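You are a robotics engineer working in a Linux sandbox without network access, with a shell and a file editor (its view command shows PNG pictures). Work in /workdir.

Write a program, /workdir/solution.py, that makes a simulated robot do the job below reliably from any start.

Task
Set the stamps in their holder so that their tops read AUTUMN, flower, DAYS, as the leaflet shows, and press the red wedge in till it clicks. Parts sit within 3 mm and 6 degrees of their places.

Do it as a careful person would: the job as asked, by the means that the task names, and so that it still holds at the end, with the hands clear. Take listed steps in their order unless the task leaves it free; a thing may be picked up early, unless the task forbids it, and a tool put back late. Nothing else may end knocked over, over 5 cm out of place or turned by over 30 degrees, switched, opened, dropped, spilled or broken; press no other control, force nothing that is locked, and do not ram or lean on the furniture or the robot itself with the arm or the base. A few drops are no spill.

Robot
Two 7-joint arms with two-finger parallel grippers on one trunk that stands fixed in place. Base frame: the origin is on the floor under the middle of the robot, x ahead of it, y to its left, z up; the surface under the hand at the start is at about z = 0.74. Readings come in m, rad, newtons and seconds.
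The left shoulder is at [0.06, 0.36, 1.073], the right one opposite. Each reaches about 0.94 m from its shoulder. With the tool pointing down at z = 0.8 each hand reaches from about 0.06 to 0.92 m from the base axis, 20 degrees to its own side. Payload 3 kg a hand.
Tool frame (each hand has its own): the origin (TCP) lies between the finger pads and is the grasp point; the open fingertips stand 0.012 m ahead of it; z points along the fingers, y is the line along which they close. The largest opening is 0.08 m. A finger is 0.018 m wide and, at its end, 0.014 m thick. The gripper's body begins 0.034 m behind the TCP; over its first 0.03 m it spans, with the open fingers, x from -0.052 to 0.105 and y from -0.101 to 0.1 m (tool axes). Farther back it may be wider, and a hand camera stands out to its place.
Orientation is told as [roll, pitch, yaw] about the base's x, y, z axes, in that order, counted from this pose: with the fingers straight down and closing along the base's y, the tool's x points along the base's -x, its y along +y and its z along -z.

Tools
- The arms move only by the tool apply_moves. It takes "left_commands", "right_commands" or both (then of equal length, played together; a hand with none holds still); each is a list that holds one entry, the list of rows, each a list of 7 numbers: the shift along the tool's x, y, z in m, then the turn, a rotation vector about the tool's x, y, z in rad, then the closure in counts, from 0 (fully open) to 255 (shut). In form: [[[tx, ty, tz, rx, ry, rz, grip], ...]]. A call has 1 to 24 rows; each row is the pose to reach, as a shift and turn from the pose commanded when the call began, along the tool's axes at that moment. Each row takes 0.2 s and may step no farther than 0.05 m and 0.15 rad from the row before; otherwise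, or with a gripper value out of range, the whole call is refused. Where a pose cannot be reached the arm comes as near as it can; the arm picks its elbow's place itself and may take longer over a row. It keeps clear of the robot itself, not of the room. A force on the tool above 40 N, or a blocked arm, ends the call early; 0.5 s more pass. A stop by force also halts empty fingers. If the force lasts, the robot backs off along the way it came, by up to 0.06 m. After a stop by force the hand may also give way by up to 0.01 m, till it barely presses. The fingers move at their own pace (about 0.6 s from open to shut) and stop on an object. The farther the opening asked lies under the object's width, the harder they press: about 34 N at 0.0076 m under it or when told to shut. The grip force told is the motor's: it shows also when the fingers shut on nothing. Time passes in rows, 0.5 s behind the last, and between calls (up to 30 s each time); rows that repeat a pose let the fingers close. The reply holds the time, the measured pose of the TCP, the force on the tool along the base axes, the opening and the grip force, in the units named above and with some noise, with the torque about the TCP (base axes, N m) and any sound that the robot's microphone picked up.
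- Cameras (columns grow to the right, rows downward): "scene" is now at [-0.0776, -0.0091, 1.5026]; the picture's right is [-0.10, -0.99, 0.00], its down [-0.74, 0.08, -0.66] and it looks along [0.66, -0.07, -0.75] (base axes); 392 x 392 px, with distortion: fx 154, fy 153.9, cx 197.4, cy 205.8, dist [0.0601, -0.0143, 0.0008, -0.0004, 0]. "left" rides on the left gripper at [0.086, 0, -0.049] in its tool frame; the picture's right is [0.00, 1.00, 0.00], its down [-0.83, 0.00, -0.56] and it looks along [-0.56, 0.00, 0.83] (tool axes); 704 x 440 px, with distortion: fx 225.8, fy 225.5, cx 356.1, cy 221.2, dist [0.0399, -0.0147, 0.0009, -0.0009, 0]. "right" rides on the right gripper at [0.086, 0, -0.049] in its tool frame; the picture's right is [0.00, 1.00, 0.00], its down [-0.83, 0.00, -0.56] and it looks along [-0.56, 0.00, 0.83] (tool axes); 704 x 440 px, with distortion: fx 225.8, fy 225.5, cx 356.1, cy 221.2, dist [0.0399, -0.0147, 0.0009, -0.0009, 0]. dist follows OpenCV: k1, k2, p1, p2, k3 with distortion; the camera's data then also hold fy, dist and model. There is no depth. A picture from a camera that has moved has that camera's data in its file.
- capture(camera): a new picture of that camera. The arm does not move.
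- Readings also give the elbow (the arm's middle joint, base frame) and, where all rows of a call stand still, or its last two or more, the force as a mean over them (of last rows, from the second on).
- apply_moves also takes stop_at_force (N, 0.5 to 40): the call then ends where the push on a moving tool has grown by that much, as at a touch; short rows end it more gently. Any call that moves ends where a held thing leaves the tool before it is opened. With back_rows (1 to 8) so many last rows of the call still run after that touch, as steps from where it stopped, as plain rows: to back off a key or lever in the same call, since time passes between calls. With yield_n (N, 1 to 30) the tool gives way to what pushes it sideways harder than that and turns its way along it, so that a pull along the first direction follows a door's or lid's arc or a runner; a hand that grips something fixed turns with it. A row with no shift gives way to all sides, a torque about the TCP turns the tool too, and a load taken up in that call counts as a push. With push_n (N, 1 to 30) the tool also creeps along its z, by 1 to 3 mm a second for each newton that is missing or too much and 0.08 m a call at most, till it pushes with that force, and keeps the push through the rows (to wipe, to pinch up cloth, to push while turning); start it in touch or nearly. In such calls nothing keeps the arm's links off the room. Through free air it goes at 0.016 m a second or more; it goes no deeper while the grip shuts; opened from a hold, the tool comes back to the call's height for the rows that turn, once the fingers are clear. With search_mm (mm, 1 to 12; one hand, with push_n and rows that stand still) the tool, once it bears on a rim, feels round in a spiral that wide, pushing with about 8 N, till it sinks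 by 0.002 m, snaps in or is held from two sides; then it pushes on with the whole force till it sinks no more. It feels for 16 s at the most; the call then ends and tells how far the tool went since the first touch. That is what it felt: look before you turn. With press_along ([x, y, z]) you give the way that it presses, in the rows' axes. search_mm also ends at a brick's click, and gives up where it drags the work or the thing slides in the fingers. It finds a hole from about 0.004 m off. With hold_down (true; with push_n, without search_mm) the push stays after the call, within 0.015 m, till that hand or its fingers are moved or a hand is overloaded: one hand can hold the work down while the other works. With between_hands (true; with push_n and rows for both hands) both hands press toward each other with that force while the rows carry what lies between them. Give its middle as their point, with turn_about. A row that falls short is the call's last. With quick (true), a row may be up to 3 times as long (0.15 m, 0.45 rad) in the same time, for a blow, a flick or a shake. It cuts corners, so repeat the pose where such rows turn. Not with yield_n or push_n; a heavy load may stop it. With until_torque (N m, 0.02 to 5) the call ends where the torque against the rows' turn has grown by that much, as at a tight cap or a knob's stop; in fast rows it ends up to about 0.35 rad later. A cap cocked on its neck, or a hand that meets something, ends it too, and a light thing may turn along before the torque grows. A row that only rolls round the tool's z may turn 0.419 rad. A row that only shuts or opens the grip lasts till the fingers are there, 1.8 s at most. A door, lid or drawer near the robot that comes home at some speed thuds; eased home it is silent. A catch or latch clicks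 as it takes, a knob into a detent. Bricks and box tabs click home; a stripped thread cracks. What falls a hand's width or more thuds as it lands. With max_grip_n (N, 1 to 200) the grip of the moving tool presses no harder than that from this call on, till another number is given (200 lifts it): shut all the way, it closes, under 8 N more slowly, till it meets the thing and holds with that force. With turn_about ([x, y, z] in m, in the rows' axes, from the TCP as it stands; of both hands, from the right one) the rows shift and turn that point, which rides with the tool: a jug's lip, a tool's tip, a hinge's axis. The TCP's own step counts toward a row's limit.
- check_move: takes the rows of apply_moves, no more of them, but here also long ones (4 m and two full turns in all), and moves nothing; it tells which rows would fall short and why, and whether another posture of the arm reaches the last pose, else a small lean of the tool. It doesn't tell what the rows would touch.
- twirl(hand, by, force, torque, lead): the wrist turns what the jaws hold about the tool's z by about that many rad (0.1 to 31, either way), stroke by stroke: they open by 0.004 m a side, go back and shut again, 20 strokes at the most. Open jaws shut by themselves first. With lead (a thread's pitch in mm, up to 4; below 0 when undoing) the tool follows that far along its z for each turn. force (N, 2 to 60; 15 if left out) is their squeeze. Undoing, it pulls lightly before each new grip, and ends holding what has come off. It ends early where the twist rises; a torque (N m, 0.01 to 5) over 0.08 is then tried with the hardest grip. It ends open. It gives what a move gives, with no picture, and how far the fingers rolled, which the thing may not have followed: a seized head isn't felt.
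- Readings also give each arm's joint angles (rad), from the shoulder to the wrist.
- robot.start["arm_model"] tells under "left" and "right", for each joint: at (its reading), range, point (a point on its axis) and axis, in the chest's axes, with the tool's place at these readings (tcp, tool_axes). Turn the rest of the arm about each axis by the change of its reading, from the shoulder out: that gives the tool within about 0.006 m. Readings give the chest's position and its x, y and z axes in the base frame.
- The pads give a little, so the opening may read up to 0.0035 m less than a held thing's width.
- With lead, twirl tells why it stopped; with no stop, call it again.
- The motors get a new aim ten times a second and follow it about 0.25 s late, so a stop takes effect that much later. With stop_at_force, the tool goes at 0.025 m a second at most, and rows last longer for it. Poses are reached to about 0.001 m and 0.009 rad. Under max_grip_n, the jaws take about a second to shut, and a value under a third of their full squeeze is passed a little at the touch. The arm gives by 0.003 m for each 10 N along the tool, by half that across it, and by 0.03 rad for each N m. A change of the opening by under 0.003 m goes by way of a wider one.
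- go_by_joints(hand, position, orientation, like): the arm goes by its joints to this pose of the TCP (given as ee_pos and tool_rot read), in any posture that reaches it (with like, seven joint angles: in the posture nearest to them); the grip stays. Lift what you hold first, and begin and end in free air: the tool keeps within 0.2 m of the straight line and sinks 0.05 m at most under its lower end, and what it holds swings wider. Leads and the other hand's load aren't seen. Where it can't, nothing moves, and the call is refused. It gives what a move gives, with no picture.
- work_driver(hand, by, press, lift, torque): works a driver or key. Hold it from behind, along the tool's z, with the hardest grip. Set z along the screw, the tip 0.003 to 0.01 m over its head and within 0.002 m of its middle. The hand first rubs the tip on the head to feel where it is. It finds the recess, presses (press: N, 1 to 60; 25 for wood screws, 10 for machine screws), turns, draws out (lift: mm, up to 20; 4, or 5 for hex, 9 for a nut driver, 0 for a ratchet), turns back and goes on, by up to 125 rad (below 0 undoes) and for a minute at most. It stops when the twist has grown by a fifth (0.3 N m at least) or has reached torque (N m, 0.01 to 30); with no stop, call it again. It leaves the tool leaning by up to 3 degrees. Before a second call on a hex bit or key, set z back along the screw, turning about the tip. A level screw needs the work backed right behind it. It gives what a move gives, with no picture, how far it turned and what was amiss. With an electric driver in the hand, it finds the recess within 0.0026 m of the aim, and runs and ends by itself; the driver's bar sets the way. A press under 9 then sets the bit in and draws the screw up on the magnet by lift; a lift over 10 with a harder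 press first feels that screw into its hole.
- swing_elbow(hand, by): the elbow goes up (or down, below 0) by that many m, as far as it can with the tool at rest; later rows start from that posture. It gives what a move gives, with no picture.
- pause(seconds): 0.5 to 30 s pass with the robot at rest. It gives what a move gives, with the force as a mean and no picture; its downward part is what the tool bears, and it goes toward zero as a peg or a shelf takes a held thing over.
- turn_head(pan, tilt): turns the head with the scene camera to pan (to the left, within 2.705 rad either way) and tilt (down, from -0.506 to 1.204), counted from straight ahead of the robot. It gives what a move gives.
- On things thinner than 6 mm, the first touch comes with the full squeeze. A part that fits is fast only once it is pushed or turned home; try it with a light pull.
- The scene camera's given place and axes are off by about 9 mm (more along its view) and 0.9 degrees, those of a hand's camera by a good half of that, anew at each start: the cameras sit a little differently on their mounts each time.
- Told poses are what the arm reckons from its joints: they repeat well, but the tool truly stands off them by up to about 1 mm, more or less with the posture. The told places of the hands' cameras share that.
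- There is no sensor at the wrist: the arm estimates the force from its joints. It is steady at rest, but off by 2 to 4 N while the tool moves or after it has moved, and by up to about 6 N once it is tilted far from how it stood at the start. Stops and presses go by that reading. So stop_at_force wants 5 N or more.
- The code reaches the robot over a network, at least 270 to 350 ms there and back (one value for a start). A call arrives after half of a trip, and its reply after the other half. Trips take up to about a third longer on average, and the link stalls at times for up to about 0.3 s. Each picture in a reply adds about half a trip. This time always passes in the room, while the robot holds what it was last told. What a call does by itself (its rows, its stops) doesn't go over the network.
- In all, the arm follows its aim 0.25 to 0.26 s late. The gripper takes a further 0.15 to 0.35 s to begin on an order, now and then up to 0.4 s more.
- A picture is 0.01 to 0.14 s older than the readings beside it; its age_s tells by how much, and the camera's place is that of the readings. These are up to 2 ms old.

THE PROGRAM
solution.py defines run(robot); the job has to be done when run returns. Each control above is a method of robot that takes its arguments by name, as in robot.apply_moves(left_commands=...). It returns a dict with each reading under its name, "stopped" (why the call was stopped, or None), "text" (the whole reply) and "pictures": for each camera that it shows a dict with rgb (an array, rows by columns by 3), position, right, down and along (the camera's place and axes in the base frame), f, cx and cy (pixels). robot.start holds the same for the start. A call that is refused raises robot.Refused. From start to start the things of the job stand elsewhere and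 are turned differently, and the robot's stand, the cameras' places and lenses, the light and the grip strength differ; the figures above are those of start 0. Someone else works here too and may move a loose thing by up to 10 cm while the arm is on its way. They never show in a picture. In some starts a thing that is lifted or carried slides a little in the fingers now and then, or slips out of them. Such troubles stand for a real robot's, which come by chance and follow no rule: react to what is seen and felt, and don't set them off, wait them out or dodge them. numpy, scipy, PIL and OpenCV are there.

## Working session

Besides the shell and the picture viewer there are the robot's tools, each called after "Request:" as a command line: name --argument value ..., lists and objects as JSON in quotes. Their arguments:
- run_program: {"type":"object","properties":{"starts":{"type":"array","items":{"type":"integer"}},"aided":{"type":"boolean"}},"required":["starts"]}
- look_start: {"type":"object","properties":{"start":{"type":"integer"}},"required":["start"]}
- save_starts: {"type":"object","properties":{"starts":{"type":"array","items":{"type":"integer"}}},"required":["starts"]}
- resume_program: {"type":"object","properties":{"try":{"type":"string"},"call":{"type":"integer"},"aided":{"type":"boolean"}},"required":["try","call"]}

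Start 0 reads:
clock: 0.0
left_ee_pos: [0.6281, 0.2559, 1.0999]
left_tool_rot: [0.0, 0.0, 0.0]
left_ft_force: [0.0, 0.0, 0.0]
left_wrist_torque: [0.0, 0.0, 0.0]
left_width: 0.0801
left_grasp_force: 0.0
left_joint angles: [0.122, 0.07, 0.059, 1.908, -0.003, 1.166, 0.183]
left_elbow: [0.163, 0.342, 1.3831]
right_ee_pos: [0.626, -0.1576, 1.0386]
right_tool_rot: [-0.002, 0.0, 0.0]
right_ft_force: [0.0, 0.0, 0.0]
right_wrist_torque: [0.0, 0.0, 0.0]
right_width: 0.0801
right_grasp_force: 0.0
right_joint angles: [0.265, 0.188, 0.084, 1.911, -0.019, 1.042, 0.356]
right_elbow: [0.193, -0.3171, 1.368]
chest position: [0.0, -0.0001, 1.073]
chest axes: [[1.0, 0.0, 0.0], [0.0, 1.0, 0.0], [0.0, 0.0, 1.0]]
head pan, tilt: [-0.105, 0.846]
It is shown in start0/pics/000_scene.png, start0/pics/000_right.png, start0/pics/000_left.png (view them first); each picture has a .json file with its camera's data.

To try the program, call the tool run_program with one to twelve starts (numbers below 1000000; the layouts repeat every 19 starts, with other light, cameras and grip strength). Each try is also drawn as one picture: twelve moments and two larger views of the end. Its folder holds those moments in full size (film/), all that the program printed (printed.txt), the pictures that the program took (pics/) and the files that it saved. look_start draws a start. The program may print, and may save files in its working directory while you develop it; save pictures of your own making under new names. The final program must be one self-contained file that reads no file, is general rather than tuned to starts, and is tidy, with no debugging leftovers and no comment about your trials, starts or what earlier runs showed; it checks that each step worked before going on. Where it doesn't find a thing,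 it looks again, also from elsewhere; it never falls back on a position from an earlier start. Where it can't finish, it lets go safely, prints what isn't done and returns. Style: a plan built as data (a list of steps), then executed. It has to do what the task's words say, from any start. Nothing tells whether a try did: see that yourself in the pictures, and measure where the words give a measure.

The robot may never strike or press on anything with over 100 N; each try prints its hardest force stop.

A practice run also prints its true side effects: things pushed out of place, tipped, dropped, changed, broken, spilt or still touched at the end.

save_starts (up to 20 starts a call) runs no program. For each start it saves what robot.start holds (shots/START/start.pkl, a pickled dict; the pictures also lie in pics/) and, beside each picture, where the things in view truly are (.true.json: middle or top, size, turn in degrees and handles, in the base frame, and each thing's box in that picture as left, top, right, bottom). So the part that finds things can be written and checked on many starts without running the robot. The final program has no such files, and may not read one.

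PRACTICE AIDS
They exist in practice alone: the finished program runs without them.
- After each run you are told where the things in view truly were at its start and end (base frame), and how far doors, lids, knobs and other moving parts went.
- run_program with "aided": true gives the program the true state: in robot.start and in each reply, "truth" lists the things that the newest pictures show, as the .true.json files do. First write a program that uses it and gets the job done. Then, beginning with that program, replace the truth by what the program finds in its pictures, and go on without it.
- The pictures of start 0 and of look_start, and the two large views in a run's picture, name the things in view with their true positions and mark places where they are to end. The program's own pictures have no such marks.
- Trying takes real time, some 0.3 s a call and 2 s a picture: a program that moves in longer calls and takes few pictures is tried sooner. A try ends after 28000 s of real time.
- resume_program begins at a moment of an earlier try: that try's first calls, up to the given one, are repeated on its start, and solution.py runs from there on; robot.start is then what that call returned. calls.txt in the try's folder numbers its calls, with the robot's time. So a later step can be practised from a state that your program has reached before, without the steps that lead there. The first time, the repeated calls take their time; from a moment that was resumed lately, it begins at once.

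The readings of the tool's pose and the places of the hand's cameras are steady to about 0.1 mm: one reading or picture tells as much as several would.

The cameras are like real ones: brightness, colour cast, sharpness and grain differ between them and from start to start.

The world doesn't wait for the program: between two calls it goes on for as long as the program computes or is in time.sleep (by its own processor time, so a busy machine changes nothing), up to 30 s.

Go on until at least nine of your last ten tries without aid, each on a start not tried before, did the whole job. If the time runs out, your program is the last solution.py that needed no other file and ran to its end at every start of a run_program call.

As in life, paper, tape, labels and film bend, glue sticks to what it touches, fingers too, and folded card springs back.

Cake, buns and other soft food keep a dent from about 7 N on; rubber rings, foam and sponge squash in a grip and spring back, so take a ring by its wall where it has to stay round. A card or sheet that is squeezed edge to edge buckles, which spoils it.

```bash
cd /workdir; ls -laR . | head -50; cat start0/pics/*.json; nproc; free -g; python3 -c "import cv2, scipy, numpy; print(cv2.__version__, scipy.__version__, numpy.__version__)"
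```

```text
.:
total 16
drwxr-xr-x  4 agent agent 4096 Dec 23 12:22 .
drwxr-xr-x 22 root  root  4096 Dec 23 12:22 ..
drwxr-xr-x  2 agent agent 4096 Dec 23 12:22 pics
drwxr-xr-x  3 agent agent 4096 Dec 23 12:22 start0

./pics:
total 8
drwxr-xr-x 2 agent agent 4096 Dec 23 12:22 .
drwxr-xr-x 4 agent agent 4096 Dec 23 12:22 ..

./start0:
total 12
drwxr-xr-x 3 agent agent 4096 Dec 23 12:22 .
drwxr-xr-x 4 agent agent 4096 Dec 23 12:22 ..
drwxr-xr-x 2 agent agent 4096 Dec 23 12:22 pics

./start0/pics:
total 1104
drwxr-xr-x 2 agent agent   4096 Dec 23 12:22 .
drwxr-xr-x 3 agent agent   4096 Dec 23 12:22 ..
-rw-r--r-- 1 agent agent    272 Jan  1  1970 000_left.json
-rw-r--r-- 1 agent agent 447905 Jan  1  1970 000_left.png
-rw-r--r-- 1 agent agent    273 Jan  1  1970 000_right.json
-rw-r--r-- 1 agent agent 416347 Jan  1  1970 000_right.png
-rw-r--r-- 1 agent agent    279 Jan  1  1970 000_scene.json
-rw-r--r-- 1 agent agent 239174 Jan  1  1970 000_scene.png
{"position": [0.5417, 0.2548, 1.1494], "right": [-0.0003, 1.0, 0.0001], "down": [0.827, 0.0003, 0.5621], "along": [0.5621, 0.0002, -0.827], "f": 225.8, "cx": 356.1, "cy": 221.2, "fy": 225.5, "dist": [0.0399, -0.0147, 0.0009, -0.0009, 0], "model": "radial", "age_s": 0.027}{"position": [0.5406, -0.1574, 1.0878], "right": [-0.0004, 1.0, -0.0003], "down": [0.8268, 0.0006, 0.5625], "along": [0.5625, -0.0, -0.8268], "f": 225.8, "cx": 356.1, "cy": 221.2, "fy": 225.5, "dist": [0.0399, -0.0147, 0.0009, -0.0009, 0], "model": "radial", "age_s": 0.02}{"position": [-0.0776, -0.0091, 1.5026], "right": [-0.1049, -0.9945, 0.0], "down": [-0.7444, 0.0785, -0.6631], "along": [0.6594, -0.0695, -0.7485], "f": 154.0, "cx": 197.4, "cy": 205.8, "fy": 153.9, "dist": [0.0601, -0.0143, 0.0008, -0.0004, 0], "model": "radial", "age_s": 0.04}2
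               total        used        free      shared  buff/cache   available
Mem:               3           0           3           0           0           3
Swap:              0           0           0
4.12.0 1.16.1 2.3.5
```

View /workdir/start0/pics/000_scene.png

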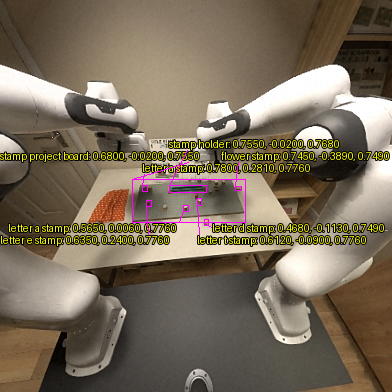

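View /workdir/start0/pics/000_right.png

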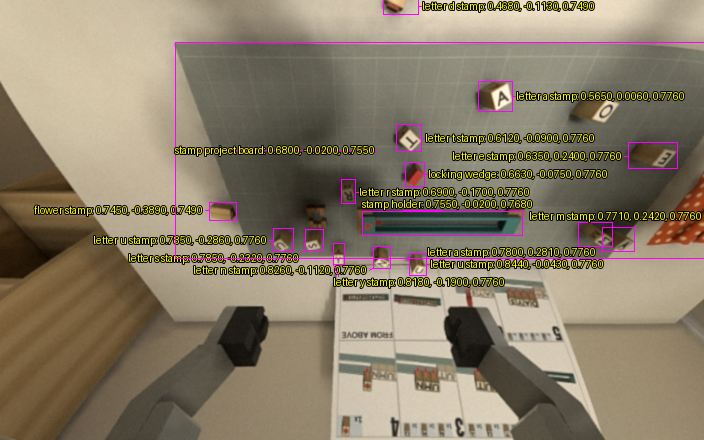

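View /workdir/start0/pics/000_left.png

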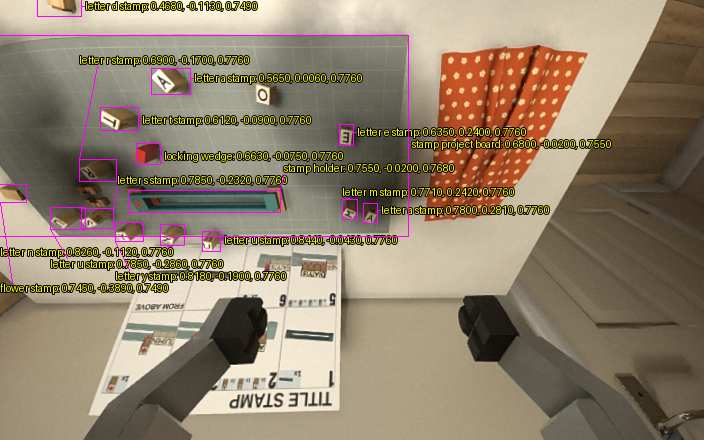

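Request:
save_starts --starts '[0,1,2,3,4,5,6,7,8,9,10,11,12,13,14,15,16,17,18]'

```text
shots/0: start.pkl, pics/000_scene.true.json, pics/000_right.true.json, pics/000_left.true.json
shots/1: start.pkl, pics/000_scene.true.json, pics/000_right.true.json, pics/000_left.true.json
shots/2: start.pkl, pics/000_scene.true.json, pics/000_right.true.json, pics/000_left.true.json
shots/3: start.pkl, pics/000_scene.true.json, pics/000_right.true.json, pics/000_left.true.json
shots/4: start.pkl, pics/000_scene.true.json, pics/000_right.true.json, pics/000_left.true.json
shots/5: start.pkl, pics/000_scene.true.json, pics/000_right.true.json, pics/000_left.true.json
shots/6: start.pkl, pics/000_scene.true.json, pics/000_right.true.json, pics/000_left.true.json
shots/7: start.pkl, pics/000_scene.true.json, pics/000_right.true.json, pics/000_left.true.json
shots/8: start.pkl, pics/000_scene.true.json, pics/000_right.true.json, pics/000_left.true.json
shots/9: start.pkl, pics/000_scene.true.json, pics/000_right.true.json, pics/000_left.true.json
shots/10: start.pkl, pics/000_scene.true.json, pics/000_right.true.json, pics/000_left.true.json
shots/11: start.pkl, pics/000_scene.true.json, pics/000_right.true.json, pics/000_left.true.json
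shots/12: start.pkl, pics/000_scene.true.json, pics/000_right.true.json, pics/000_left.true.json
shots/13: start.pkl, pics/000_scene.true.json, pics/000_right.true.json, pics/000_left.true.json
shots/14: start.pkl, pics/000_scene.true.json, pics/000_right.true.json, pics/000_left.true.json
shots/15: start.pkl, pics/000_scene.true.json, pics/000_right.true.json, pics/000_left.true.json
shots/16: start.pkl, pics/000_scene.true.json, pics/000_right.true.json, pics/000_left.true.json
shots/17: start.pkl, pics/000_scene.true.json, pics/000_right.true.json, pics/000_left.true.json
shots/18: start.pkl, pics/000_scene.true.json, pics/000_right.true.json, pics/000_left.true.json
```

Request:
look_start --start 1

```text
clock: 0.0
left_ee_pos: [0.553, 0.1423, 1.0219]
left_tool_rot: [0.0, 0.0, 0.002]
left_ft_force: [0.0, 0.0, 0.0]
left_wrist_torque: [0.0, 0.0, 0.0]
left_width: 0.08
left_grasp_force: 0.0
left_joint angles: [0.321, 0.028, 0.094, 2.168, -0.003, 0.944, 0.419]
left_elbow: [0.1439, 0.324, 1.3868]
right_ee_pos: [0.4432, -0.2622, 1.0869]
right_tool_rot: [0.002, 0.0, 0.0]
right_ft_force: [0.0, 0.0, 0.0]
right_wrist_torque: [0.0, 0.0, 0.0]
right_width: 0.08
right_grasp_force: 0.0
right_joint angles: [0.129, -0.483, 0.11, 2.515, 0.058, 1.108, 0.201]
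right_elbow: [-0.015, -0.361, 1.391]
chest position: [0.0003, 0.0, 1.073]
chest axes: [[1.0, 0.0004, 0.0], [-0.0004, 1.0, 0.0], [0.0, 0.0, 1.0]]
head pan, tilt: [-0.138, 0.934]
pictures: runs/002_start1/pics/000_scene.png, runs/002_start1/pics/000_right.png, runs/002_start1/pics/000_left.png
```

```bash
cd /workdir; ls -R shots/0; cat shots/0/pics/000_right.true.json; echo; python3 -c "
import pickle
d=pickle.load(open('shots/0/start.pkl','rb'))
for k,v in d.items():
    if k=='pictures':
        for c,p in v.items(): print(c,{a:(b if a!='rgb' else b.shape) for a,b in p.items()})
    else: print(k,':',v)
"
```

```text
shots/0:
pics
start.pkl

shots/0/pics:
000_left.json
000_left.png
000_left.true.json
000_right.json
000_right.png
000_right.true.json
000_scene.json
000_scene.png
000_scene.true.json
{"time_s": 0.0, "things": [{"name": "letter a stamp", "centre": [0.78, 0.281, 0.776], "size": [0.018, 0.022, 0.036], "yaw": 69.0, "tilt": 0, "foot_top_z": [0.758, 0.794], "box": [602, 227, 634, 251]}, {"name": "letter a stamp", "centre": [0.565, 0.006, 0.776], "size": [0.018, 0.022, 0.036], "yaw": 122.0, "tilt": 0, "foot_top_z": [0.758, 0.794], "box": [478, 81, 512, 111]}, {"name": "letter d stamp", "centre": [0.468, -0.113, 0.749], "size": [0.018, 0.022, 0.036], "yaw": 81.0, "tilt": 90, "foot_top_z": [0.74, 0.758], "box": [383, -44, 418, 14]}, {"name": "letter m stamp", "centre": [0.771, 0.242, 0.776], "size": [0.018, 0.022, 0.036], "yaw": 151.0, "tilt": 0, "foot_top_z": [0.758, 0.794], "box": [578, 222, 612, 246]}, {"name": "letter n stamp", "centre": [0.826, -0.112, 0.776], "size": [0.018, 0.022, 0.036], "yaw": 147.0, "tilt": 0, "foot_top_z": [0.758, 0.794], "box": [373, 246, 390, 268]}, {"name": "letter s stamp", "centre": [0.785, -0.232, 0.776], "size": [0.018, 0.022, 0.036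], "yaw": -163.0, "tilt": 0, "foot_top_z": [0.758, 0.794], "box": [305, 229, 323, 250]}, {"name": "letter t stamp", "centre": [0.612, -0.09, 0.776], "size": [0.018, 0.022, 0.036], "yaw": -39.0, "tilt": 0, "foot_top_z": [0.758, 0.794], "box": [396, 124, 421, 151]}, {"name": "letter u stamp", "centre": [0.844, -0.043, 0.776], "size": [0.018, 0.022, 0.036], "yaw": 74.0, "tilt": 0, "foot_top_z": [0.758, 0.794], "box": [409, 253, 426, 275]}, {"name": "letter u stamp", "centre": [0.785, -0.286, 0.776], "size": [0.018, 0.022, 0.036], "yaw": -60.0, "tilt": 0, "foot_top_z": [0.758, 0.794], "box": [273, 228, 293, 251]}, {"name": "letter y stamp", "centre": [0.818, -0.19, 0.776], "size": [0.018, 0.022, 0.036], "yaw": 89.0, "tilt": 0, "foot_top_z": [0.758, 0.794], "box": [333, 243, 344, 264]}, {"name": "flower stamp", "centre": [0.745, -0.389, 0.749], "size": [0.018, 0.022, 0.036], "yaw": 80.0, "tilt": 90, "foot_top_z": [0.74, 0.758], "box": [209, 202, 236, 220]}, {"name": "locking wedge", "centre": [0.663, -0.075, 0.776], "size": [0.012, 0.022, 0.036], "yaw": -121.0, "tilt": 0, "foot_top_z": [0.758, 0.794], "box": [405, 162, 424, 186]}, {"name": "letter r stamp", "centre": [0.69, -0.17, 0.776], "size": [0.018, 0.022, 0.036], "yaw": -81.0, "tilt": 0, "foot_top_z": [0.758, 0.794], "box": [341, 179, 355, 203]}, {"name": "letter e stamp", "centre": [0.635, 0.24, 0.776], "size": [0.018, 0.022, 0.036], "yaw": -98.0, "tilt": 0, "foot_top_z": [0.758, 0.794], "box": [628, 142, 677, 168]}, {"name": "stamp project board", "centre": [0.68, -0.02, 0.755], "size": [0.69, 0.33, 0.031], "yaw": -90.0, "tilt": 0, "foot_top_z": [0.74, 0.771], "box": [175, 42, 757, 258]}, {"name": "stamp holder", "centre": [0.755, -0.02, 0.768], "size": [0.257, 0.035, 0.021], "yaw": -90.0, "tilt": 0, "foot_top_z": [0.758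, 0.779], "box": [362, 211, 522, 235]}]}
stopped : None
text : clock: 0.0
left_ee_pos: [0.6281, 0.2559, 1.0999]
left_tool_rot: [0.0, 0.0, 0.0]
left_ft_force: [0.0, 0.0, 0.0]
left_wrist_torque: [0.0, 0.0, 0.0]
left_width: 0.0801
left_grasp_force: 0.0
left_joint angles: [0.122, 0.07, 0.059, 1.908, -0.003, 1.166, 0.183]
left_elbow: [0.163, 0.342, 1.3831]
right_ee_pos: [0.626, -0.1576, 1.0386]
right_tool_rot: [-0.002, 0.0, 0.0]
right_ft_force: [0.0, 0.0, 0.0]
right_wrist_torque: [0.0, 0.0, 0.0]
right_width: 0.0801
right_grasp_force: 0.0
right_joint angles: [0.265, 0.188, 0.084, 1.911, -0.019, 1.042, 0.356]
right_elbow: [0.193, -0.3171, 1.368]
chest position: [0.0, -0.0001, 1.073]
chest axes: [[1.0, 0.0, 0.0], [0.0, 1.0, 0.0], [0.0, 0.0, 1.0]]
head pan, tilt: [-0.105, 0.846]
clock : 0.0
left_ee_pos : [0.6281, 0.2559, 1.0999]
left_tool_rot : [0.0, 0.0, 0.0]
left_ft_force : [0.0, 0.0, 0.0]
left_wrist_torque : [0.0, 0.0, 0.0]
left_width : 0.0801
left_grasp_force : 0.0
left_joint angles : [0.122, 0.07, 0.059, 1.908, -0.003, 1.166, 0.183]
left_elbow : [0.163, 0.342, 1.3831]
right_ee_pos : [0.626, -0.1576, 1.0386]
right_tool_rot : [-0.002, 0.0, 0.0]
right_ft_force : [0.0, 0.0, 0.0]
right_wrist_torque : [0.0, 0.0, 0.0]
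right_width : 0.0801
right_grasp_force : 0.0
right_joint angles : [0.265, 0.188, 0.084, 1.911, -0.019, 1.042, 0.356]
right_elbow : [0.193, -0.3171, 1.368]
chest position : [0.0, -0.0001, 1.073]
chest axes : [[1.0, 0.0, 0.0], [0.0, 1.0, 0.0], [0.0, 0.0, 1.0]]
head pan, tilt : [-0.105, 0.846]
scene {'position': array([-0.0776, -0.0091,  1.5026]), 'right': array([-0.1049, -0.9945,  0.    ]), 'down': array([-0.7444,  0.0785, -0.6631]), 'along': array([ 0.6594, -0.0695, -0.7485]), 'f': 154.0, 'cx': 197.4, 'cy': 205.8, 'fy': 153.9, 'dist': array([ 0.0601, -0.0143,  0.0008, -0.0004,  0.    ]), 'model': 'radial', 'age_s': 0.04, 'rgb': (392, 392, 3)}
right {'position': array([ 0.5406, -0.1574,  1.0878]), 'right': array([-4.e-04,  1.e+00, -3.e-04]), 'down': array([8.268e-01, 6.000e-04, 5.625e-01]), 'along': array([ 0.5625, -0.    , -0.8268]), 'f': 225.8, 'cx': 356.1, 'cy': 221.2, 'fy': 225.5, 'dist': array([ 0.0399, -0.0147,  0.0009, -0.0009,  0.    ]), 'model': 'radial', 'age_s': 0.02, 'rgb': (440, 704, 3)}
left {'position': array([0.5417, 0.2548, 1.1494]), 'right': array([-3.e-04,  1.e+00,  1.e-04]), 'down': array([8.270e-01, 3.000e-04, 5.621e-01]), 'along': array([ 5.621e-01,  2.000e-04, -8.270e-01]), 'f': 225.8, 'cx': 356.1, 'cy': 221.2, 'fy': 225.5, 'dist': array([ 0.0399, -0.0147,  0.0009, -0.0009,  0.    ]), 'model': 'radial', 'age_s': 0.027, 'rgb': (440, 704, 3)}
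arm_model : {'left': {'at': [0.12287, 0.06946, 0.05969, 1.90677, -0.00367, 1.16553, 0.18378], 'range': [[-2.86234, 2.86234], [-1.72788, 1.72788], [-2.86234, 2.86234], [0.10472, 3.03687], [-2.86234, 2.86234], [-0.57596, 3.12414], [-3.64774, 2.07694]], 'point': [[0.06, 0.36, 0.0], [0.06, 0.36, 0.0], [0.0818, 0.3573, 0.3152], [0.1627, 0.3423, 0.3095], [0.5417, 0.2721, 0.2339], [0.5417, 0.2721, 0.2339], [0.6282, 0.2559, 0.1269]], 'axis': [[0.0, 0.0, -1.0], [0.1226, 0.9925, 0.0], [-0.069, 0.0085, -0.9976], [0.1815, 0.9834, -0.0041], [-0.9034, 0.1684, 0.3944], [0.1829, 0.9831, -0.0007], [0.0004, 0.0007, 1.0]], 'slides': [False, False, False, False, False, False, False], 'tcp': [0.6281, 0.2559, 0.0269], 'tool_axes': [[-1.0, 0.0002, 0.0004], [0.0002, 1.0, -0.0007], [-0.0004, -0.0007, -1.0]]}, 'right': {'at': [0.26477, 0.1878, 0.0836, 1.91183, -0.01937, 1.04249, 0.35675], 'range': [[-2.86234, 2.86234], [-1.72788, 1.72788], [-2.86234, 2.86234], [0.10472, 3.03687], [-2.86234, 2.86234], [-0.57596, 3.12414], [-3.64774, 2.07694]], 'point': [[0.06, -0.36, 0.0], [0.06, -0.36, 0.0], [0.1169, -0.3446, 0.3104], [0.1931, -0.3168, 0.2951], [0.5435, -0.1881, 0.1728], [0.5435, -0.1881, 0.1728], [0.626, -0.1575, 0.0658]], 'axis': [[0.0, 0.0, 1.0], [-0.2617, 0.9651, 0.0], [0.1802, 0.0489, 0.9824], [-0.34, 0.9403, 0.0156], [0.8096, 0.301, -0.5039], [-0.3492, 0.9371, -0.0011], [0.0005, -0.001, -1.0]], 'slides': [False, False, False, False, False, False, False], 'tcp': [0.626, -0.1576, -0.0342], 'tool_axes': [[-1.0, 0.0001, -0.0005], [0.0001, 1.0, -0.001], [0.0005, -0.001, -1.0]]}}
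```

View /workdir/runs/002_start1/pics/000_left.png

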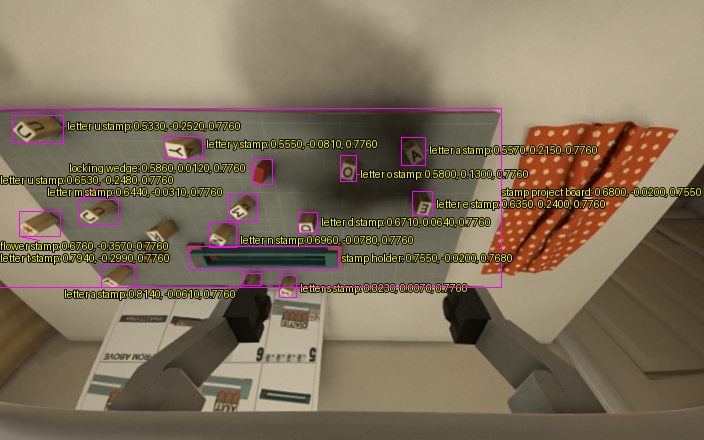

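View /workdir/runs/002_start1/pics/000_right.png

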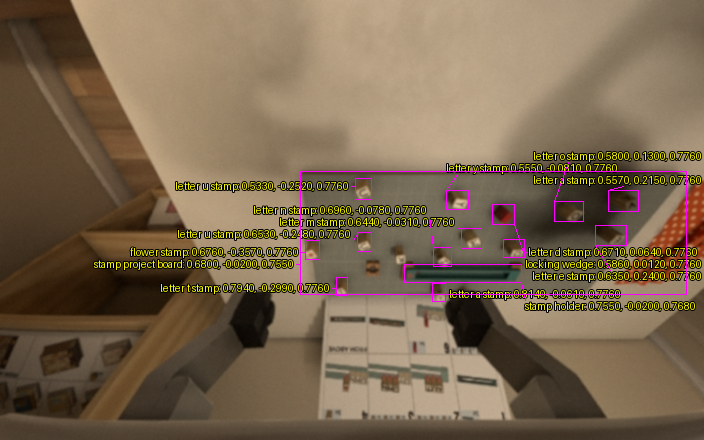

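```bash
cd /workdir; cat > lst.py <<'E'
import json,sys
def truth(s):
    th={}
    for c in ['scene','left','right']:
        for t in json.load(open(f'shots/{s}/pics/000_{c}.true.json'))['things']:
            th[(t['name'],tuple(t['centre']))]=t
    return [th[k] for k in sorted(th)]
if __name__=='__main__':
  for s in map(int,sys.argv[1:]):
    print('--',s)
    for t in truth(s):
        print('  ',t['name'].replace('letter ','').replace(' stamp',''),t['centre'],t['yaw'],t['tilt'],t['size'] if t['size']!=[0.018, 0.022, 0.036] else '',{k:v for k,v in t.items() if k not in('name','centre','yaw','tilt','size','box','foot_top_z')} or '')
E
python3 lst.py 0 1 2 3 4 5 6 7 8 9 10 11 12 13 14 15 16 17 18
```

```text
-- 0
   flower [0.745, -0.389, 0.749] 80.0 90  
   a [0.565, 0.006, 0.776] 122.0 0  
   a [0.78, 0.281, 0.776] 69.0 0  
   d [0.468, -0.113, 0.749] 81.0 90  
   e [0.635, 0.24, 0.776] -98.0 0  
   m [0.771, 0.242, 0.776] 151.0 0  
   n [0.826, -0.112, 0.776] 147.0 0  
   r [0.69, -0.17, 0.776] -81.0 0  
   s [0.785, -0.232, 0.776] -163.0 0  
   t [0.612, -0.09, 0.776] -39.0 0  
   u [0.785, -0.286, 0.776] -60.0 0  
   u [0.844, -0.043, 0.776] 74.0 0  
   y [0.818, -0.19, 0.776] 89.0 0  
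   locking wedge [0.663, -0.075, 0.776] -121.0 0 [0.012, 0.022, 0.036] 
   stamp holder [0.755, -0.02, 0.768] -90.0 0 [0.257, 0.035, 0.021] 
   stamp project board [0.68, -0.02, 0.755] -90.0 0 [0.69, 0.33, 0.031] 
-- 1
   flower [0.676, -0.357, 0.776] 115.0 0  
   a [0.557, 0.215, 0.776] 126.0 0  
   a [0.814, -0.061, 0.776] -74.0 0  
   d [0.671, 0.064, 0.776] -177.0 0  
   e [0.635, 0.24, 0.776] -98.0 0  
   m [0.644, -0.031, 0.776] -147.0 0  
   n [0.696, -0.078, 0.776] -42.0 0  
   o [0.58, 0.13, 0.776] -104.0 0  
   s [0.823, 0.007, 0.776] 144.0 0  
   t [0.794, -0.299, 0.776] 117.0 0  
   u [0.533, -0.252, 0.776] 26.0 0  
   u [0.653, -0.248, 0.776] 28.0 0  
   y [0.555, -0.081, 0.776] -9.0 0  
   locking wedge [0.586, 0.012, 0.776] 68.0 0 [0.012, 0.022, 0.036] 
   stamp holder [0.755, -0.02, 0.768] -90.0 0 [0.257, 0.035, 0.021] 
   stamp project board [0.68, -0.02, 0.755] -90.0 0 [0.69, 0.33, 0.031] 
-- 2
   flower [0.769, 0.106, 0.776] -63.0 0  
   a [0.613, 0.168, 0.776] 71.0 0  
   a [0.644, 0.034, 0.776] 30.0 0  
   d [0.614, 0.342, 0.776] -27.0 0  
   e [0.585, 0.39, 0.776] -98.0 0  
   m [0.561, 0.186, 0.776] -95.0 0  
   n [0.685, 0.33, 0.776] -141.0 0  
   o [0.53, 0.28, 0.776] -104.0 0  
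   r [0.64, -0.02, 0.776] -81.0 0  
   s [0.597, -0.041, 0.776] -22.0 0  
   t [0.63, -0.251, 0.751] 173.0 90  
   u [0.505, 0.14, 0.776] 38.0 0  
   u [0.537, -0.042, 0.776] 114.0 0  
   y [0.58, 0.036, 0.776] -8.0 0  
   locking wedge [0.446, -0.023, 0.758] 152.0 0 [0.012, 0.022, 0.036] 
   stamp project board [0.63, 0.13, 0.755] -90.0 0 [0.69, 0.33, 0.031] 
-- 3
   flower [0.723, 0.045, 0.776] -69.0 0  
   a [0.574, 0.178, 0.776] 38.0 0  
   a [0.69, -0.006, 0.776] -52.0 0  
   d [0.854, 0.014, 0.776] 86.0 0  
   e [0.685, 0.29, 0.776] -98.0 0  
   m [0.513, 0.048, 0.751] -80.0 90  
   n [0.669, -0.06, 0.776] 43.0 0  
   o [0.63, 0.18, 0.776] -104.0 0  
   r [0.74, -0.12, 0.776] -81.0 0  
   s [0.782, -0.257, 0.776] -178.0 0  
   t [0.61, -0.208, 0.776] -154.0 0  
   u [0.591, -0.106, 0.776] 80.0 0  
   u [0.751, -0.373, 0.749] 145.0 90  
   y [0.537, -0.019, 0.758] 90.0 0  
   locking wedge [0.766, -0.306, 0.776] -148.0 0 [0.012, 0.022, 0.036] 
   stamp project board [0.73, 0.03, 0.755] -90.0 0 [0.69, 0.33, 0.031] 
-- 4
   flower [0.631, 0.196, 0.776] 48.0 0  
   a [0.553, -0.055, 0.776] 31.0 0  
   a [0.629, 0.072, 0.776] -73.0 0  
   d [0.706, 0.147, 0.776] -38.0 0  
   e [0.635, 0.29, 0.776] -98.0 0  
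   m [0.757, 0.23, 0.776] -60.0 0  
   n [0.745, -0.141, 0.776] -159.0 0  
   o [0.58, 0.18, 0.776] -104.0 0  
   r [0.69, -0.12, 0.776] -81.0 0  
   s [0.821, -0.03, 0.776] 24.0 0  
   t [0.816, -0.157, 0.776] -139.0 0  
   u [0.6, -0.25, 0.776] -42.0 0  
   u [0.841, -0.101, 0.776] -72.0 0  
   y [0.582, -0.312, 0.776] -14.0 0  
   locking wedge [0.803, -0.222, 0.776] 158.0 0 [0.012, 0.022, 0.036] 
   stamp project board [0.68, 0.03, 0.755] -90.0 0 [0.69, 0.33, 0.031] 
-- 5
   flower [0.85, -0.036, 0.776] 111.0 0  
   a [0.66, -0.133, 0.776] 62.0 0  
   a [0.754, -0.145, 0.776] -133.0 0  
   d [0.573, -0.162, 0.776] -61.0 0  
   e [0.685, 0.19, 0.776] -98.0 0  
   m [0.757, 0.139, 0.776] 86.0 0  
   n [0.692, -0.06, 0.776] -15.0 0  
   o [0.63, 0.08, 0.776] -104.0 0  
   r [0.74, -0.22, 0.776] -81.0 0  
   s [0.673, -0.324, 0.776] -119.0 0  
   t [0.736, -0.028, 0.776] -139.0 0  
   u [0.567, -0.301, 0.776] -60.0 0  
   u [0.798, -0.231, 0.776] 139.0 0  
   y [0.676, -0.389, 0.776] 63.0 0  
   locking wedge [0.878, -0.111, 0.776] -164.0 0 [0.012, 0.022, 0.036] 
   stamp project board [0.73, -0.07, 0.755] -90.0 0 [0.69, 0.33, 0.031] 
-- 6
   flower [0.696, -0.21, 0.776] -143.0 0  
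   a [0.547, 0.316, 0.776] 158.0 0  
   a [0.614, 0.076, 0.776] -47.0 0  
   d [0.801, -0.037, 0.776] -154.0 0  
   e [0.635, 0.34, 0.776] -98.0 0  
   m [0.537, 0.146, 0.776] 150.0 0  
   n [0.552, 0.069, 0.776] 171.0 0  
   o [0.58, 0.23, 0.776] -104.0 0  
   r [0.69, -0.07, 0.776] -81.0 0  
   s [0.46, 0.069, 0.749] -120.0 90  
   t [0.524, -0.112, 0.776] -6.0 0  
   u [0.759, -0.231, 0.776] -66.0 0  
   u [0.826, 0.105, 0.776] 172.0 0  
   y [0.815, -0.101, 0.776] 38.0 0  
   locking wedge [0.634, -0.075, 0.776] 45.0 0 [0.012, 0.022, 0.036] 
   stamp project board [0.68, 0.08, 0.755] -90.0 0 [0.69, 0.33, 0.031] 
-- 7Traceback (most recent call last):
  File "/workdir/lst.py", line 12, in <module>
    print('  ',t['name'].replace('letter ','').replace(' stamp',''),t['centre'],t['yaw'],t['tilt'],t['size'] if t['size']!=[0.018, 0.022, 0.036] else '',{k:v for k,v in t.items() if k not in('name','centre','yaw','tilt','size','box','foot_top_z')} or '')
                                                                                ~^^^^^^^
KeyError: 'yaw'
```

```bash
cd /workdir; sed -i "s/t\['yaw'\],t\['tilt'\]/t.get('yaw'),t.get('tilt')/" lst.py; python3 lst.py 7 8 9 10 11 12 13 14 15 16 17 18
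```

```text
-- 7Traceback (most recent call last):
  File "/workdir/lst.py", line 12, in <module>
    print('  ',t['name'].replace('letter ','').replace(' stamp',''),t['centre'],t.get('yaw'),t.get('tilt'),t['size'] if t['size']!=[0.018, 0.022, 0.036] else '',{k:v for k,v in t.items() if k not in('name','centre','yaw','tilt','size','box','foot_top_z')} or '')
                                                                                                                        ~^^^^^^^^
KeyError: 'size'
```

```bash
cd /workdir; sed -i "s/t\['size'\] if t\['size'\]/t.get('size') if t.get('size')/" lst.py; python3 lst.py 7 8 9 10 11 12 13 14 15 16 17 18
```

```text
-- 7
   cloth [0.674, 0.583, 0.746] None None None {'corners': [[0.536, 0.685, 0.743], [0.535, 0.478, 0.745], [0.825, 0.503, 0.741], [0.812, 0.641, 0.741]], 'top_z': 0.771, 'own_corners': [[0.536, 0.685, 0.743], [0.535, 0.478, 0.745], [0.825, 0.503, 0.741], [0.812, 0.641, 0.741]], 'lies_open': 0.59}
   flower [0.603, 0.153, 0.776] -170.0 0  
   a [0.473, 0.121, 0.749] 35.0 90  
   a [0.714, 0.4, 0.776] 130.0 0  
   d [0.736, 0.258, 0.776] 145.0 0  
   e [0.635, 0.34, 0.776] -98.0 0  
   m [0.797, 0.076, 0.776] -177.0 0  
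   n [0.597, 0.379, 0.776] 43.0 0  
   o [0.58, 0.23, 0.776] -104.0 0  
   r [0.69, -0.07, 0.776] -81.0 0  
   s [0.684, 0.162, 0.776] 97.0 0  
   t [0.486, -0.026, 0.758] -135.0 0  
   u [0.567, 0.168, 0.776] 99.0 0  
   u [0.609, 0.107, 0.776] 145.0 0  
   y [0.653, 0.064, 0.776] 61.0 0  
   locking wedge [0.557, -0.292, 0.746] -88.0 90 [0.012, 0.022, 0.036] 
-- 8
   flower [0.639, -0.343, 0.776] 49.0 0  
   a [0.637, 0.273, 0.776] -93.0 0  
   a [0.784, 0.186, 0.776] 96.0 0  
   d [0.624, -0.077, 0.776] 107.0 0  
   e [0.635, 0.24, 0.776] -98.0 0  
   m [0.539, 0.014, 0.776] 67.0 0  
   n [0.559, -0.088, 0.776] 90.0 0  
   o [0.58, 0.13, 0.776] -104.0 0  
   s [0.8, -0.22, 0.776] 168.0 0  
   t [0.573, -0.029, 0.776] -141.0 0  
   u [0.583, -0.323, 0.776] -178.0 0  
   u [0.69, -0.356, 0.776] 96.0 0  
   y [0.768, -0.26, 0.776] 131.0 0  
   locking wedge [0.824, -0.087, 0.776] 101.0 0 [0.012, 0.022, 0.036] 
   stamp holder [0.755, -0.02, 0.768] -90.0 0 [0.257, 0.035, 0.021] 
   stamp project board [0.68, -0.02, 0.755] -90.0 0 [0.69, 0.33, 0.031] 
-- 9
   cloth [0.624, 0.433, 0.746] None None None {'corners': [[0.486, 0.535, 0.743], [0.485, 0.328, 0.745], [0.775, 0.353, 0.741], [0.762, 0.491, 0.741]], 'top_z': 0.771, 'own_corners': [[0.486, 0.535, 0.743], [0.485, 0.328, 0.745], [0.775, 0.353, 0.741], [0.762, 0.491, 0.741]], 'lies_open': 0.59}
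   flower [0.57, 0.037, 0.776] 139.0 0  
   a [0.53, 0.211, 0.776] 121.0 0  
   a [0.77, 0.017, 0.776] 110.0 0  
   d [0.562, 0.25, 0.776] 117.0 0  
   e [0.585, 0.19, 0.776] -98.0 0  
   m [0.599, -0.055, 0.776] 60.0 0  
   n [0.613, 0.252, 0.776] 84.0 0  
   o [0.53, 0.08, 0.776] -104.0 0  
   r [0.64, -0.22, 0.776] -81.0 0  
   s [0.593, -0.264, 0.776] -25.0 0  
   t [0.793, -0.282, 0.776] 115.0 0  
   u [0.469, -0.149, 0.776] -131.0 0  
   u [0.696, -0.239, 0.776] -18.0 0  
   y [0.564, -0.195, 0.776] -88.0 0  
   locking wedge [0.538, -0.337, 0.776] 62.0 0 [0.012, 0.022, 0.036] 
-- 10
   flower [0.487, -0.083, 0.749] -66.0 90  
   a [0.62, 0.104, 0.776] -33.0 0  
   a [0.693, 0.195, 0.776] 68.0 0  
   d [0.557, 0.029, 0.776] -52.0 0  
   e [0.635, 0.39, 0.776] -98.0 0  
   m [0.634, 0.233, 0.776] -122.0 0  
   n [0.537, 0.085, 0.776] 128.0 0  
   o [0.58, 0.28, 0.776] -104.0 0  
   r [0.69, -0.02, 0.776] -81.0 0  
   s [0.558, -0.183, 0.776] 50.0 0  
   t [0.803, 0.149, 0.776] 17.0 0  
   u [0.642, 0.317, 0.776] 84.0 0  
   u [0.809, -0.148, 0.776] -13.0 0  
   y [0.549, -0.088, 0.776] -169.0 0  
   locking wedge [0.607, -0.152, 0.776] -143.0 0 [0.012, 0.022, 0.036] 
   stamp project board [0.68, 0.13, 0.755] -90.0 0 [0.69, 0.33, 0.031] 
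-- 11
   flower [0.783, -0.225, 0.776] 84.0 0  
   a [0.553, 0.328, 0.776] 113.0 0  
   a [0.591, 0.298, 0.776] 171.0 0  
   d [0.784, 0.239, 0.776] 157.0 0  
   e [0.635, 0.34, 0.776] -98.0 0  
   m [0.589, 0.16, 0.776] -103.0 0  
   n [0.796, 0.131, 0.776] -168.0 0  
   o [0.58, 0.23, 0.776] -104.0 0  
   r [0.69, -0.07, 0.776] -81.0 0  
   s [0.538, 0.093, 0.776] 57.0 0  
   t [0.615, 0.122, 0.776] 66.0 0  
   u [0.531, 0.049, 0.776] 3.0 0  
   u [0.71, 0.147, 0.776] -40.0 0  
   y [0.798, -0.074, 0.776] 172.0 0  
   locking wedge [0.548, -0.077, 0.776] -163.0 0 [0.012, 0.022, 0.036] 
   stamp project board [0.68, 0.08, 0.755] -90.0 0 [0.69, 0.33, 0.031] 
-- 12
   flower [0.65, 0.171, 0.776] 71.0 0  
   a [0.549, 0.291, 0.776] -43.0 0  
   a [0.656, 0.41, 0.776] 33.0 0  
   d [0.758, 0.05, 0.776] 79.0 0  
   e [0.585, 0.34, 0.776] -98.0 0  
   m [0.601, 0.048, 0.776] 21.0 0  
   n [0.482, 0.188, 0.776] -68.0 0  
   o [0.53, 0.23, 0.776] -104.0 0  
   r [0.64, -0.07, 0.776] -81.0 0  
   s [0.787, 0.092, 0.776] -123.0 0  
   t [0.541, 0.088, 0.776] 17.0 0  
   u [0.647, -0.011, 0.776] -90.0 0  
   u [0.661, -0.19, 0.776] -138.0 0  
   y [0.518, -0.169, 0.776] 5.0 0  
   locking wedge [0.573, -0.036, 0.776] 119.0 0 [0.012, 0.022, 0.036] 
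   stamp project board [0.63, 0.08, 0.755] -90.0 0 [0.69, 0.33, 0.031] 
-- 13
   flower [0.643, -0.023, 0.776] -99.0 0  
   a [0.524, 0.271, 0.776] -26.0 0  
   a [0.57, 0.192, 0.776] -11.0 0  
   d [0.699, 0.317, 0.776] -148.0 0  
   e [0.585, 0.34, 0.776] -98.0 0  
   m [0.759, 0.054, 0.776] -59.0 0  
   n [0.705, 0.389, 0.776] 78.0 0  
   o [0.53, 0.23, 0.776] -104.0 0  
   r [0.64, -0.07, 0.776] -81.0 0  
   s [0.508, 0.04, 0.776] -141.0 0  
   t [0.647, -0.138, 0.776] 99.0 0  
   u [0.51, -0.172, 0.776] -95.0 0  
   u [0.628, 0.143, 0.776] -4.0 0  
   y [0.54, -0.221, 0.776] -93.0 0  
   locking wedge [0.622, 0.035, 0.776] 29.0 0 [0.012, 0.022, 0.036] 
   stamp project board [0.63, 0.08, 0.755] -90.0 0 [0.69, 0.33, 0.031] 
-- 14
   flower [0.438, 0.172, 0.749] 132.0 90  
   a [0.48, 0.297, 0.776] -128.0 0  
   a [0.596, 0.468, 0.776] -108.0 0  
   d [0.633, 0.212, 0.776] -14.0 0  
   e [0.585, 0.39, 0.776] -98.0 0  
   m [0.631, 0.161, 0.776] 67.0 0  
   n [0.479, 0.009, 0.776] -76.0 0  
   o [0.53, 0.28, 0.776] -104.0 0  
   r [0.64, -0.02, 0.776] -81.0 0  
   s [0.663, -0.21, 0.776] -13.0 0  
   t [0.607, 0.026, 0.776] 155.0 0  
   u [0.486, -0.144, 0.776] 122.0 0  
   u [0.773, 0.029, 0.776] 57.0 0  
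   y [0.415, 0.07, 0.751] -114.0 90  
   locking wedge [0.555, 0.119, 0.776] 169.0 0 [0.012, 0.022, 0.036] 
   stamp project board [0.63, 0.13, 0.755] -90.0 0 [0.69, 0.33, 0.031] 
-- 15
   cloth [0.624, 0.483, 0.746] None None None {'corners': [[0.486, 0.585, 0.743], [0.485, 0.378, 0.745], [0.775, 0.403, 0.741], [0.761, 0.542, 0.741]], 'top_z': 0.771, 'own_corners': [[0.486, 0.585, 0.743], [0.485, 0.378, 0.745], [0.775, 0.403, 0.741], [0.761, 0.542, 0.741]], 'lies_open': 0.59}
   flower [0.544, -0.349, 0.776] 64.0 0  
   a [0.521, 0.068, 0.776] 34.0 0  
   a [0.587, 0.128, 0.776] -13.0 0  
   d [0.61, -0.053, 0.776] -101.0 0  
   e [0.585, 0.24, 0.776] -98.0 0  
   m [0.711, 0.138, 0.776] -121.0 0  
   n [0.557, -0.128, 0.776] 60.0 0  
   o [0.53, 0.13, 0.776] -104.0 0  
   r [0.64, -0.17, 0.776] -81.0 0  
   s [0.528, -0.076, 0.776] -11.0 0  
   t [0.443, -0.029, 0.758] -27.0 0  
   u [0.522, -0.252, 0.776] 93.0 0  
   u [0.667, 0.149, 0.776] -19.0 0  
   y [0.509, 0.026, 0.776] -132.0 0  
   locking wedge [0.622, 0.068, 0.776] -27.0 0 [0.012, 0.022, 0.036] 
-- 16
   flower [0.6, 0.064, 0.776] 121.0 0  
   a [0.484, 0.117, 0.776] -1.0 0  
   a [0.636, 0.326, 0.776] -102.0 0  
   d [0.61, 0.371, 0.776] 151.0 0  
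   e [0.585, 0.29, 0.776] -98.0 0  
   m [0.759, 0.182, 0.776] -37.0 0  
   n [0.565, 0.109, 0.776] -30.0 0  
   r [0.64, -0.12, 0.776] -81.0 0  
   s [0.575, -0.231, 0.776] 128.0 0  
   t [0.674, -0.288, 0.776] -95.0 0  
   u [0.531, -0.22, 0.776] 34.0 0  
   u [0.707, -0.247, 0.776] -152.0 0  
   y [0.56, 0.036, 0.776] 143.0 0  
   locking wedge [0.775, -0.102, 0.776] 70.0 0 [0.012, 0.022, 0.036] 
   stamp holder [0.705, 0.03, 0.768] -90.0 0 [0.257, 0.035, 0.021] 
   stamp project board [0.63, 0.03, 0.755] -90.0 0 [0.69, 0.33, 0.031] 
-- 17
   flower [0.492, -0.152, 0.776] -118.0 0  
   a [0.544, 0.222, 0.776] -72.0 0  
   a [0.545, -0.024, 0.776] 32.0 0  
   d [0.468, 0.022, 0.776] 99.0 0  
   e [0.585, 0.24, 0.776] -98.0 0  
   m [0.639, 0.032, 0.776] 68.0 0  
   n [0.493, 0.199, 0.776] -17.0 0  
   o [0.53, 0.13, 0.776] -104.0 0  
   r [0.64, -0.17, 0.776] -81.0 0  
   s [0.486, -0.262, 0.776] 116.0 0  
   t [0.543, -0.299, 0.776] 94.0 0  
   u [0.601, -0.379, 0.758] -109.0 0  
   u [0.735, -0.212, 0.776] -170.0 0  
   y [0.613, -0.105, 0.776] -146.0 0  
   locking wedge [0.562, -0.096, 0.776] -120.0 0 [0.012, 0.022, 0.036] 
   stamp project board [0.63, -0.02, 0.755] -90.0 0 [0.69, 0.33, 0.031] 
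-- 18
   flower [0.688, -0.382, 0.749] 134.0 90  
   a [0.809, 0.286, 0.776] -15.0 0  
   a [0.856, 0.05, 0.776] -17.0 0  
   d [0.65, -0.057, 0.776] -178.0 0  
   e [0.685, 0.29, 0.776] -98.0 0  
   m [0.684, -0.035, 0.776] -159.0 0  
   n [0.688, 0.325, 0.776] -89.0 0  
   o [0.63, 0.18, 0.776] -104.0 0  
   r [0.74, -0.12, 0.776] -81.0 0  
   s [0.605, 0.06, 0.776] 43.0 0  
   t [0.594, -0.007, 0.776] 159.0 0  
   u [0.672, 0.055, 0.776] 46.0 0  
   u [0.765, -0.206, 0.776] 81.0 0  
   y [0.608, -0.059, 0.776] -2.0 0  
   locking wedge [0.786, -0.277, 0.776] -38.0 0 [0.012, 0.022, 0.036] 
   stamp project board [0.73, 0.03, 0.755] -90.0 0 [0.69, 0.33, 0.031] 
```

```bash
cd /workdir; mkdir -p dev; cat > dev/base.py <<'E'
import numpy as np, cv2, pickle
from scipy.spatial.transform import Rotation as Rot
R0=np.diag([-1.,1,-1])
def rpy2R(r): return Rot.from_euler('xyz',r).as_matrix()@R0
def R2rpy(R): return Rot.from_matrix(R@R0).as_euler('xyz')
class H:
    def __init__(s,robot):
        s.r=robot; s.last=robot.start
        s.cmd={h:(np.array(s.last[h+'_ee_pos']),rpy2R(s.last[h+'_tool_rot'])) for h in('left','right')}
        s.grip={'left':0,'right':0}; s.n=0
    def pose(s,h): return np.array(s.last[h+'_ee_pos']),rpy2R(s.last[h+'_tool_rot'])
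    def move(s,h,p,R=None,grip=None,step=0.04,hold=1,**kw):
        p=np.array(p,float)
        if grip is not None: s.grip[h]=grip
        while True:
            p0,Rc=s.cmd[h]
            if R is None: R=Rc
            d=Rc.T@(p-p0); w=Rot.from_matrix(Rc.T@R).as_rotvec()
            n=max(1,int(np.ceil(max(np.linalg.norm(d)/step,np.linalg.norm(w)/0.14))))
            m=min(n,22)
            rows=[[*(d*(i+1)/n),*(w*(i+1)/n),s.grip[h]] for i in range(m)]
            if m==n: rows+=[rows[-1]]*hold
            rows=[[float(x) for x in r] for r in rows]
            s.last=s.r.apply_moves(**{h+'_commands':[rows]},**kw)
            s.cmd[h]=(p0+Rc@(d*m/n),Rc@Rot.from_rotvec(w*m/n).as_matrix())
            if s.last['stopped']:
                s.cmd[h]=s.pose(h); print('STOP',s.last['stopped']); break
            if m==n: break
        return s.last
    def snap(s,c,name):
        r=s.r.capture(camera=c); s.last=r
        pickle.dump(r,open(name+'.pkl','wb'))
        cv2.imwrite(name+'.png',r['pictures'][c]['rgb'][:,:,::-1])
        return r
E
cat dev/base.py > solution.py; cat >> solution.py <<'E'
def run(robot):
    h=H(robot)
    r=h.move('right',[0.70,-0.02,1.0],rpy2R([0,-0.6,0])); print(r['text']); print(list(r['pictures']))
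    h.snap('right','a1')
    r=h.move('right',[0.80,-0.05,0.95],rpy2R([0,-0.6,0])); print(r['text'])
    h.snap('right','a2')
    r=h.move('right',[0.80,-0.15,0.95],rpy2R([0,-0.6,0])); print(r['text'])
    h.snap('right','a3')
    r=h.move('right',[0.75,-0.02,0.87],rpy2R([0,0,0])); print(r['text'])
    h.snap('right','a4')
    r=h.move('right',[0.75,-0.10,0.83],rpy2R([0,0,0])); print(r['text'])
    h.snap('right','a5')
    r=h.move('right',[0.75,0.05,0.83],rpy2R([0,0,0])); print(r['text'])
    h.snap('right','a6')
    r=h.move('right',[0.73,-0.22,0.84],rpy2R([0,0,0])); print(r['text'])
    h.snap('right','a7')
    r=h.move('right',[0.6,-0.1,0.92],rpy2R([0,0.5,0])); print(r['text'])
    h.snap('right','a8')
    h.snap('scene','a9')
E
```

```text
(no output)
```

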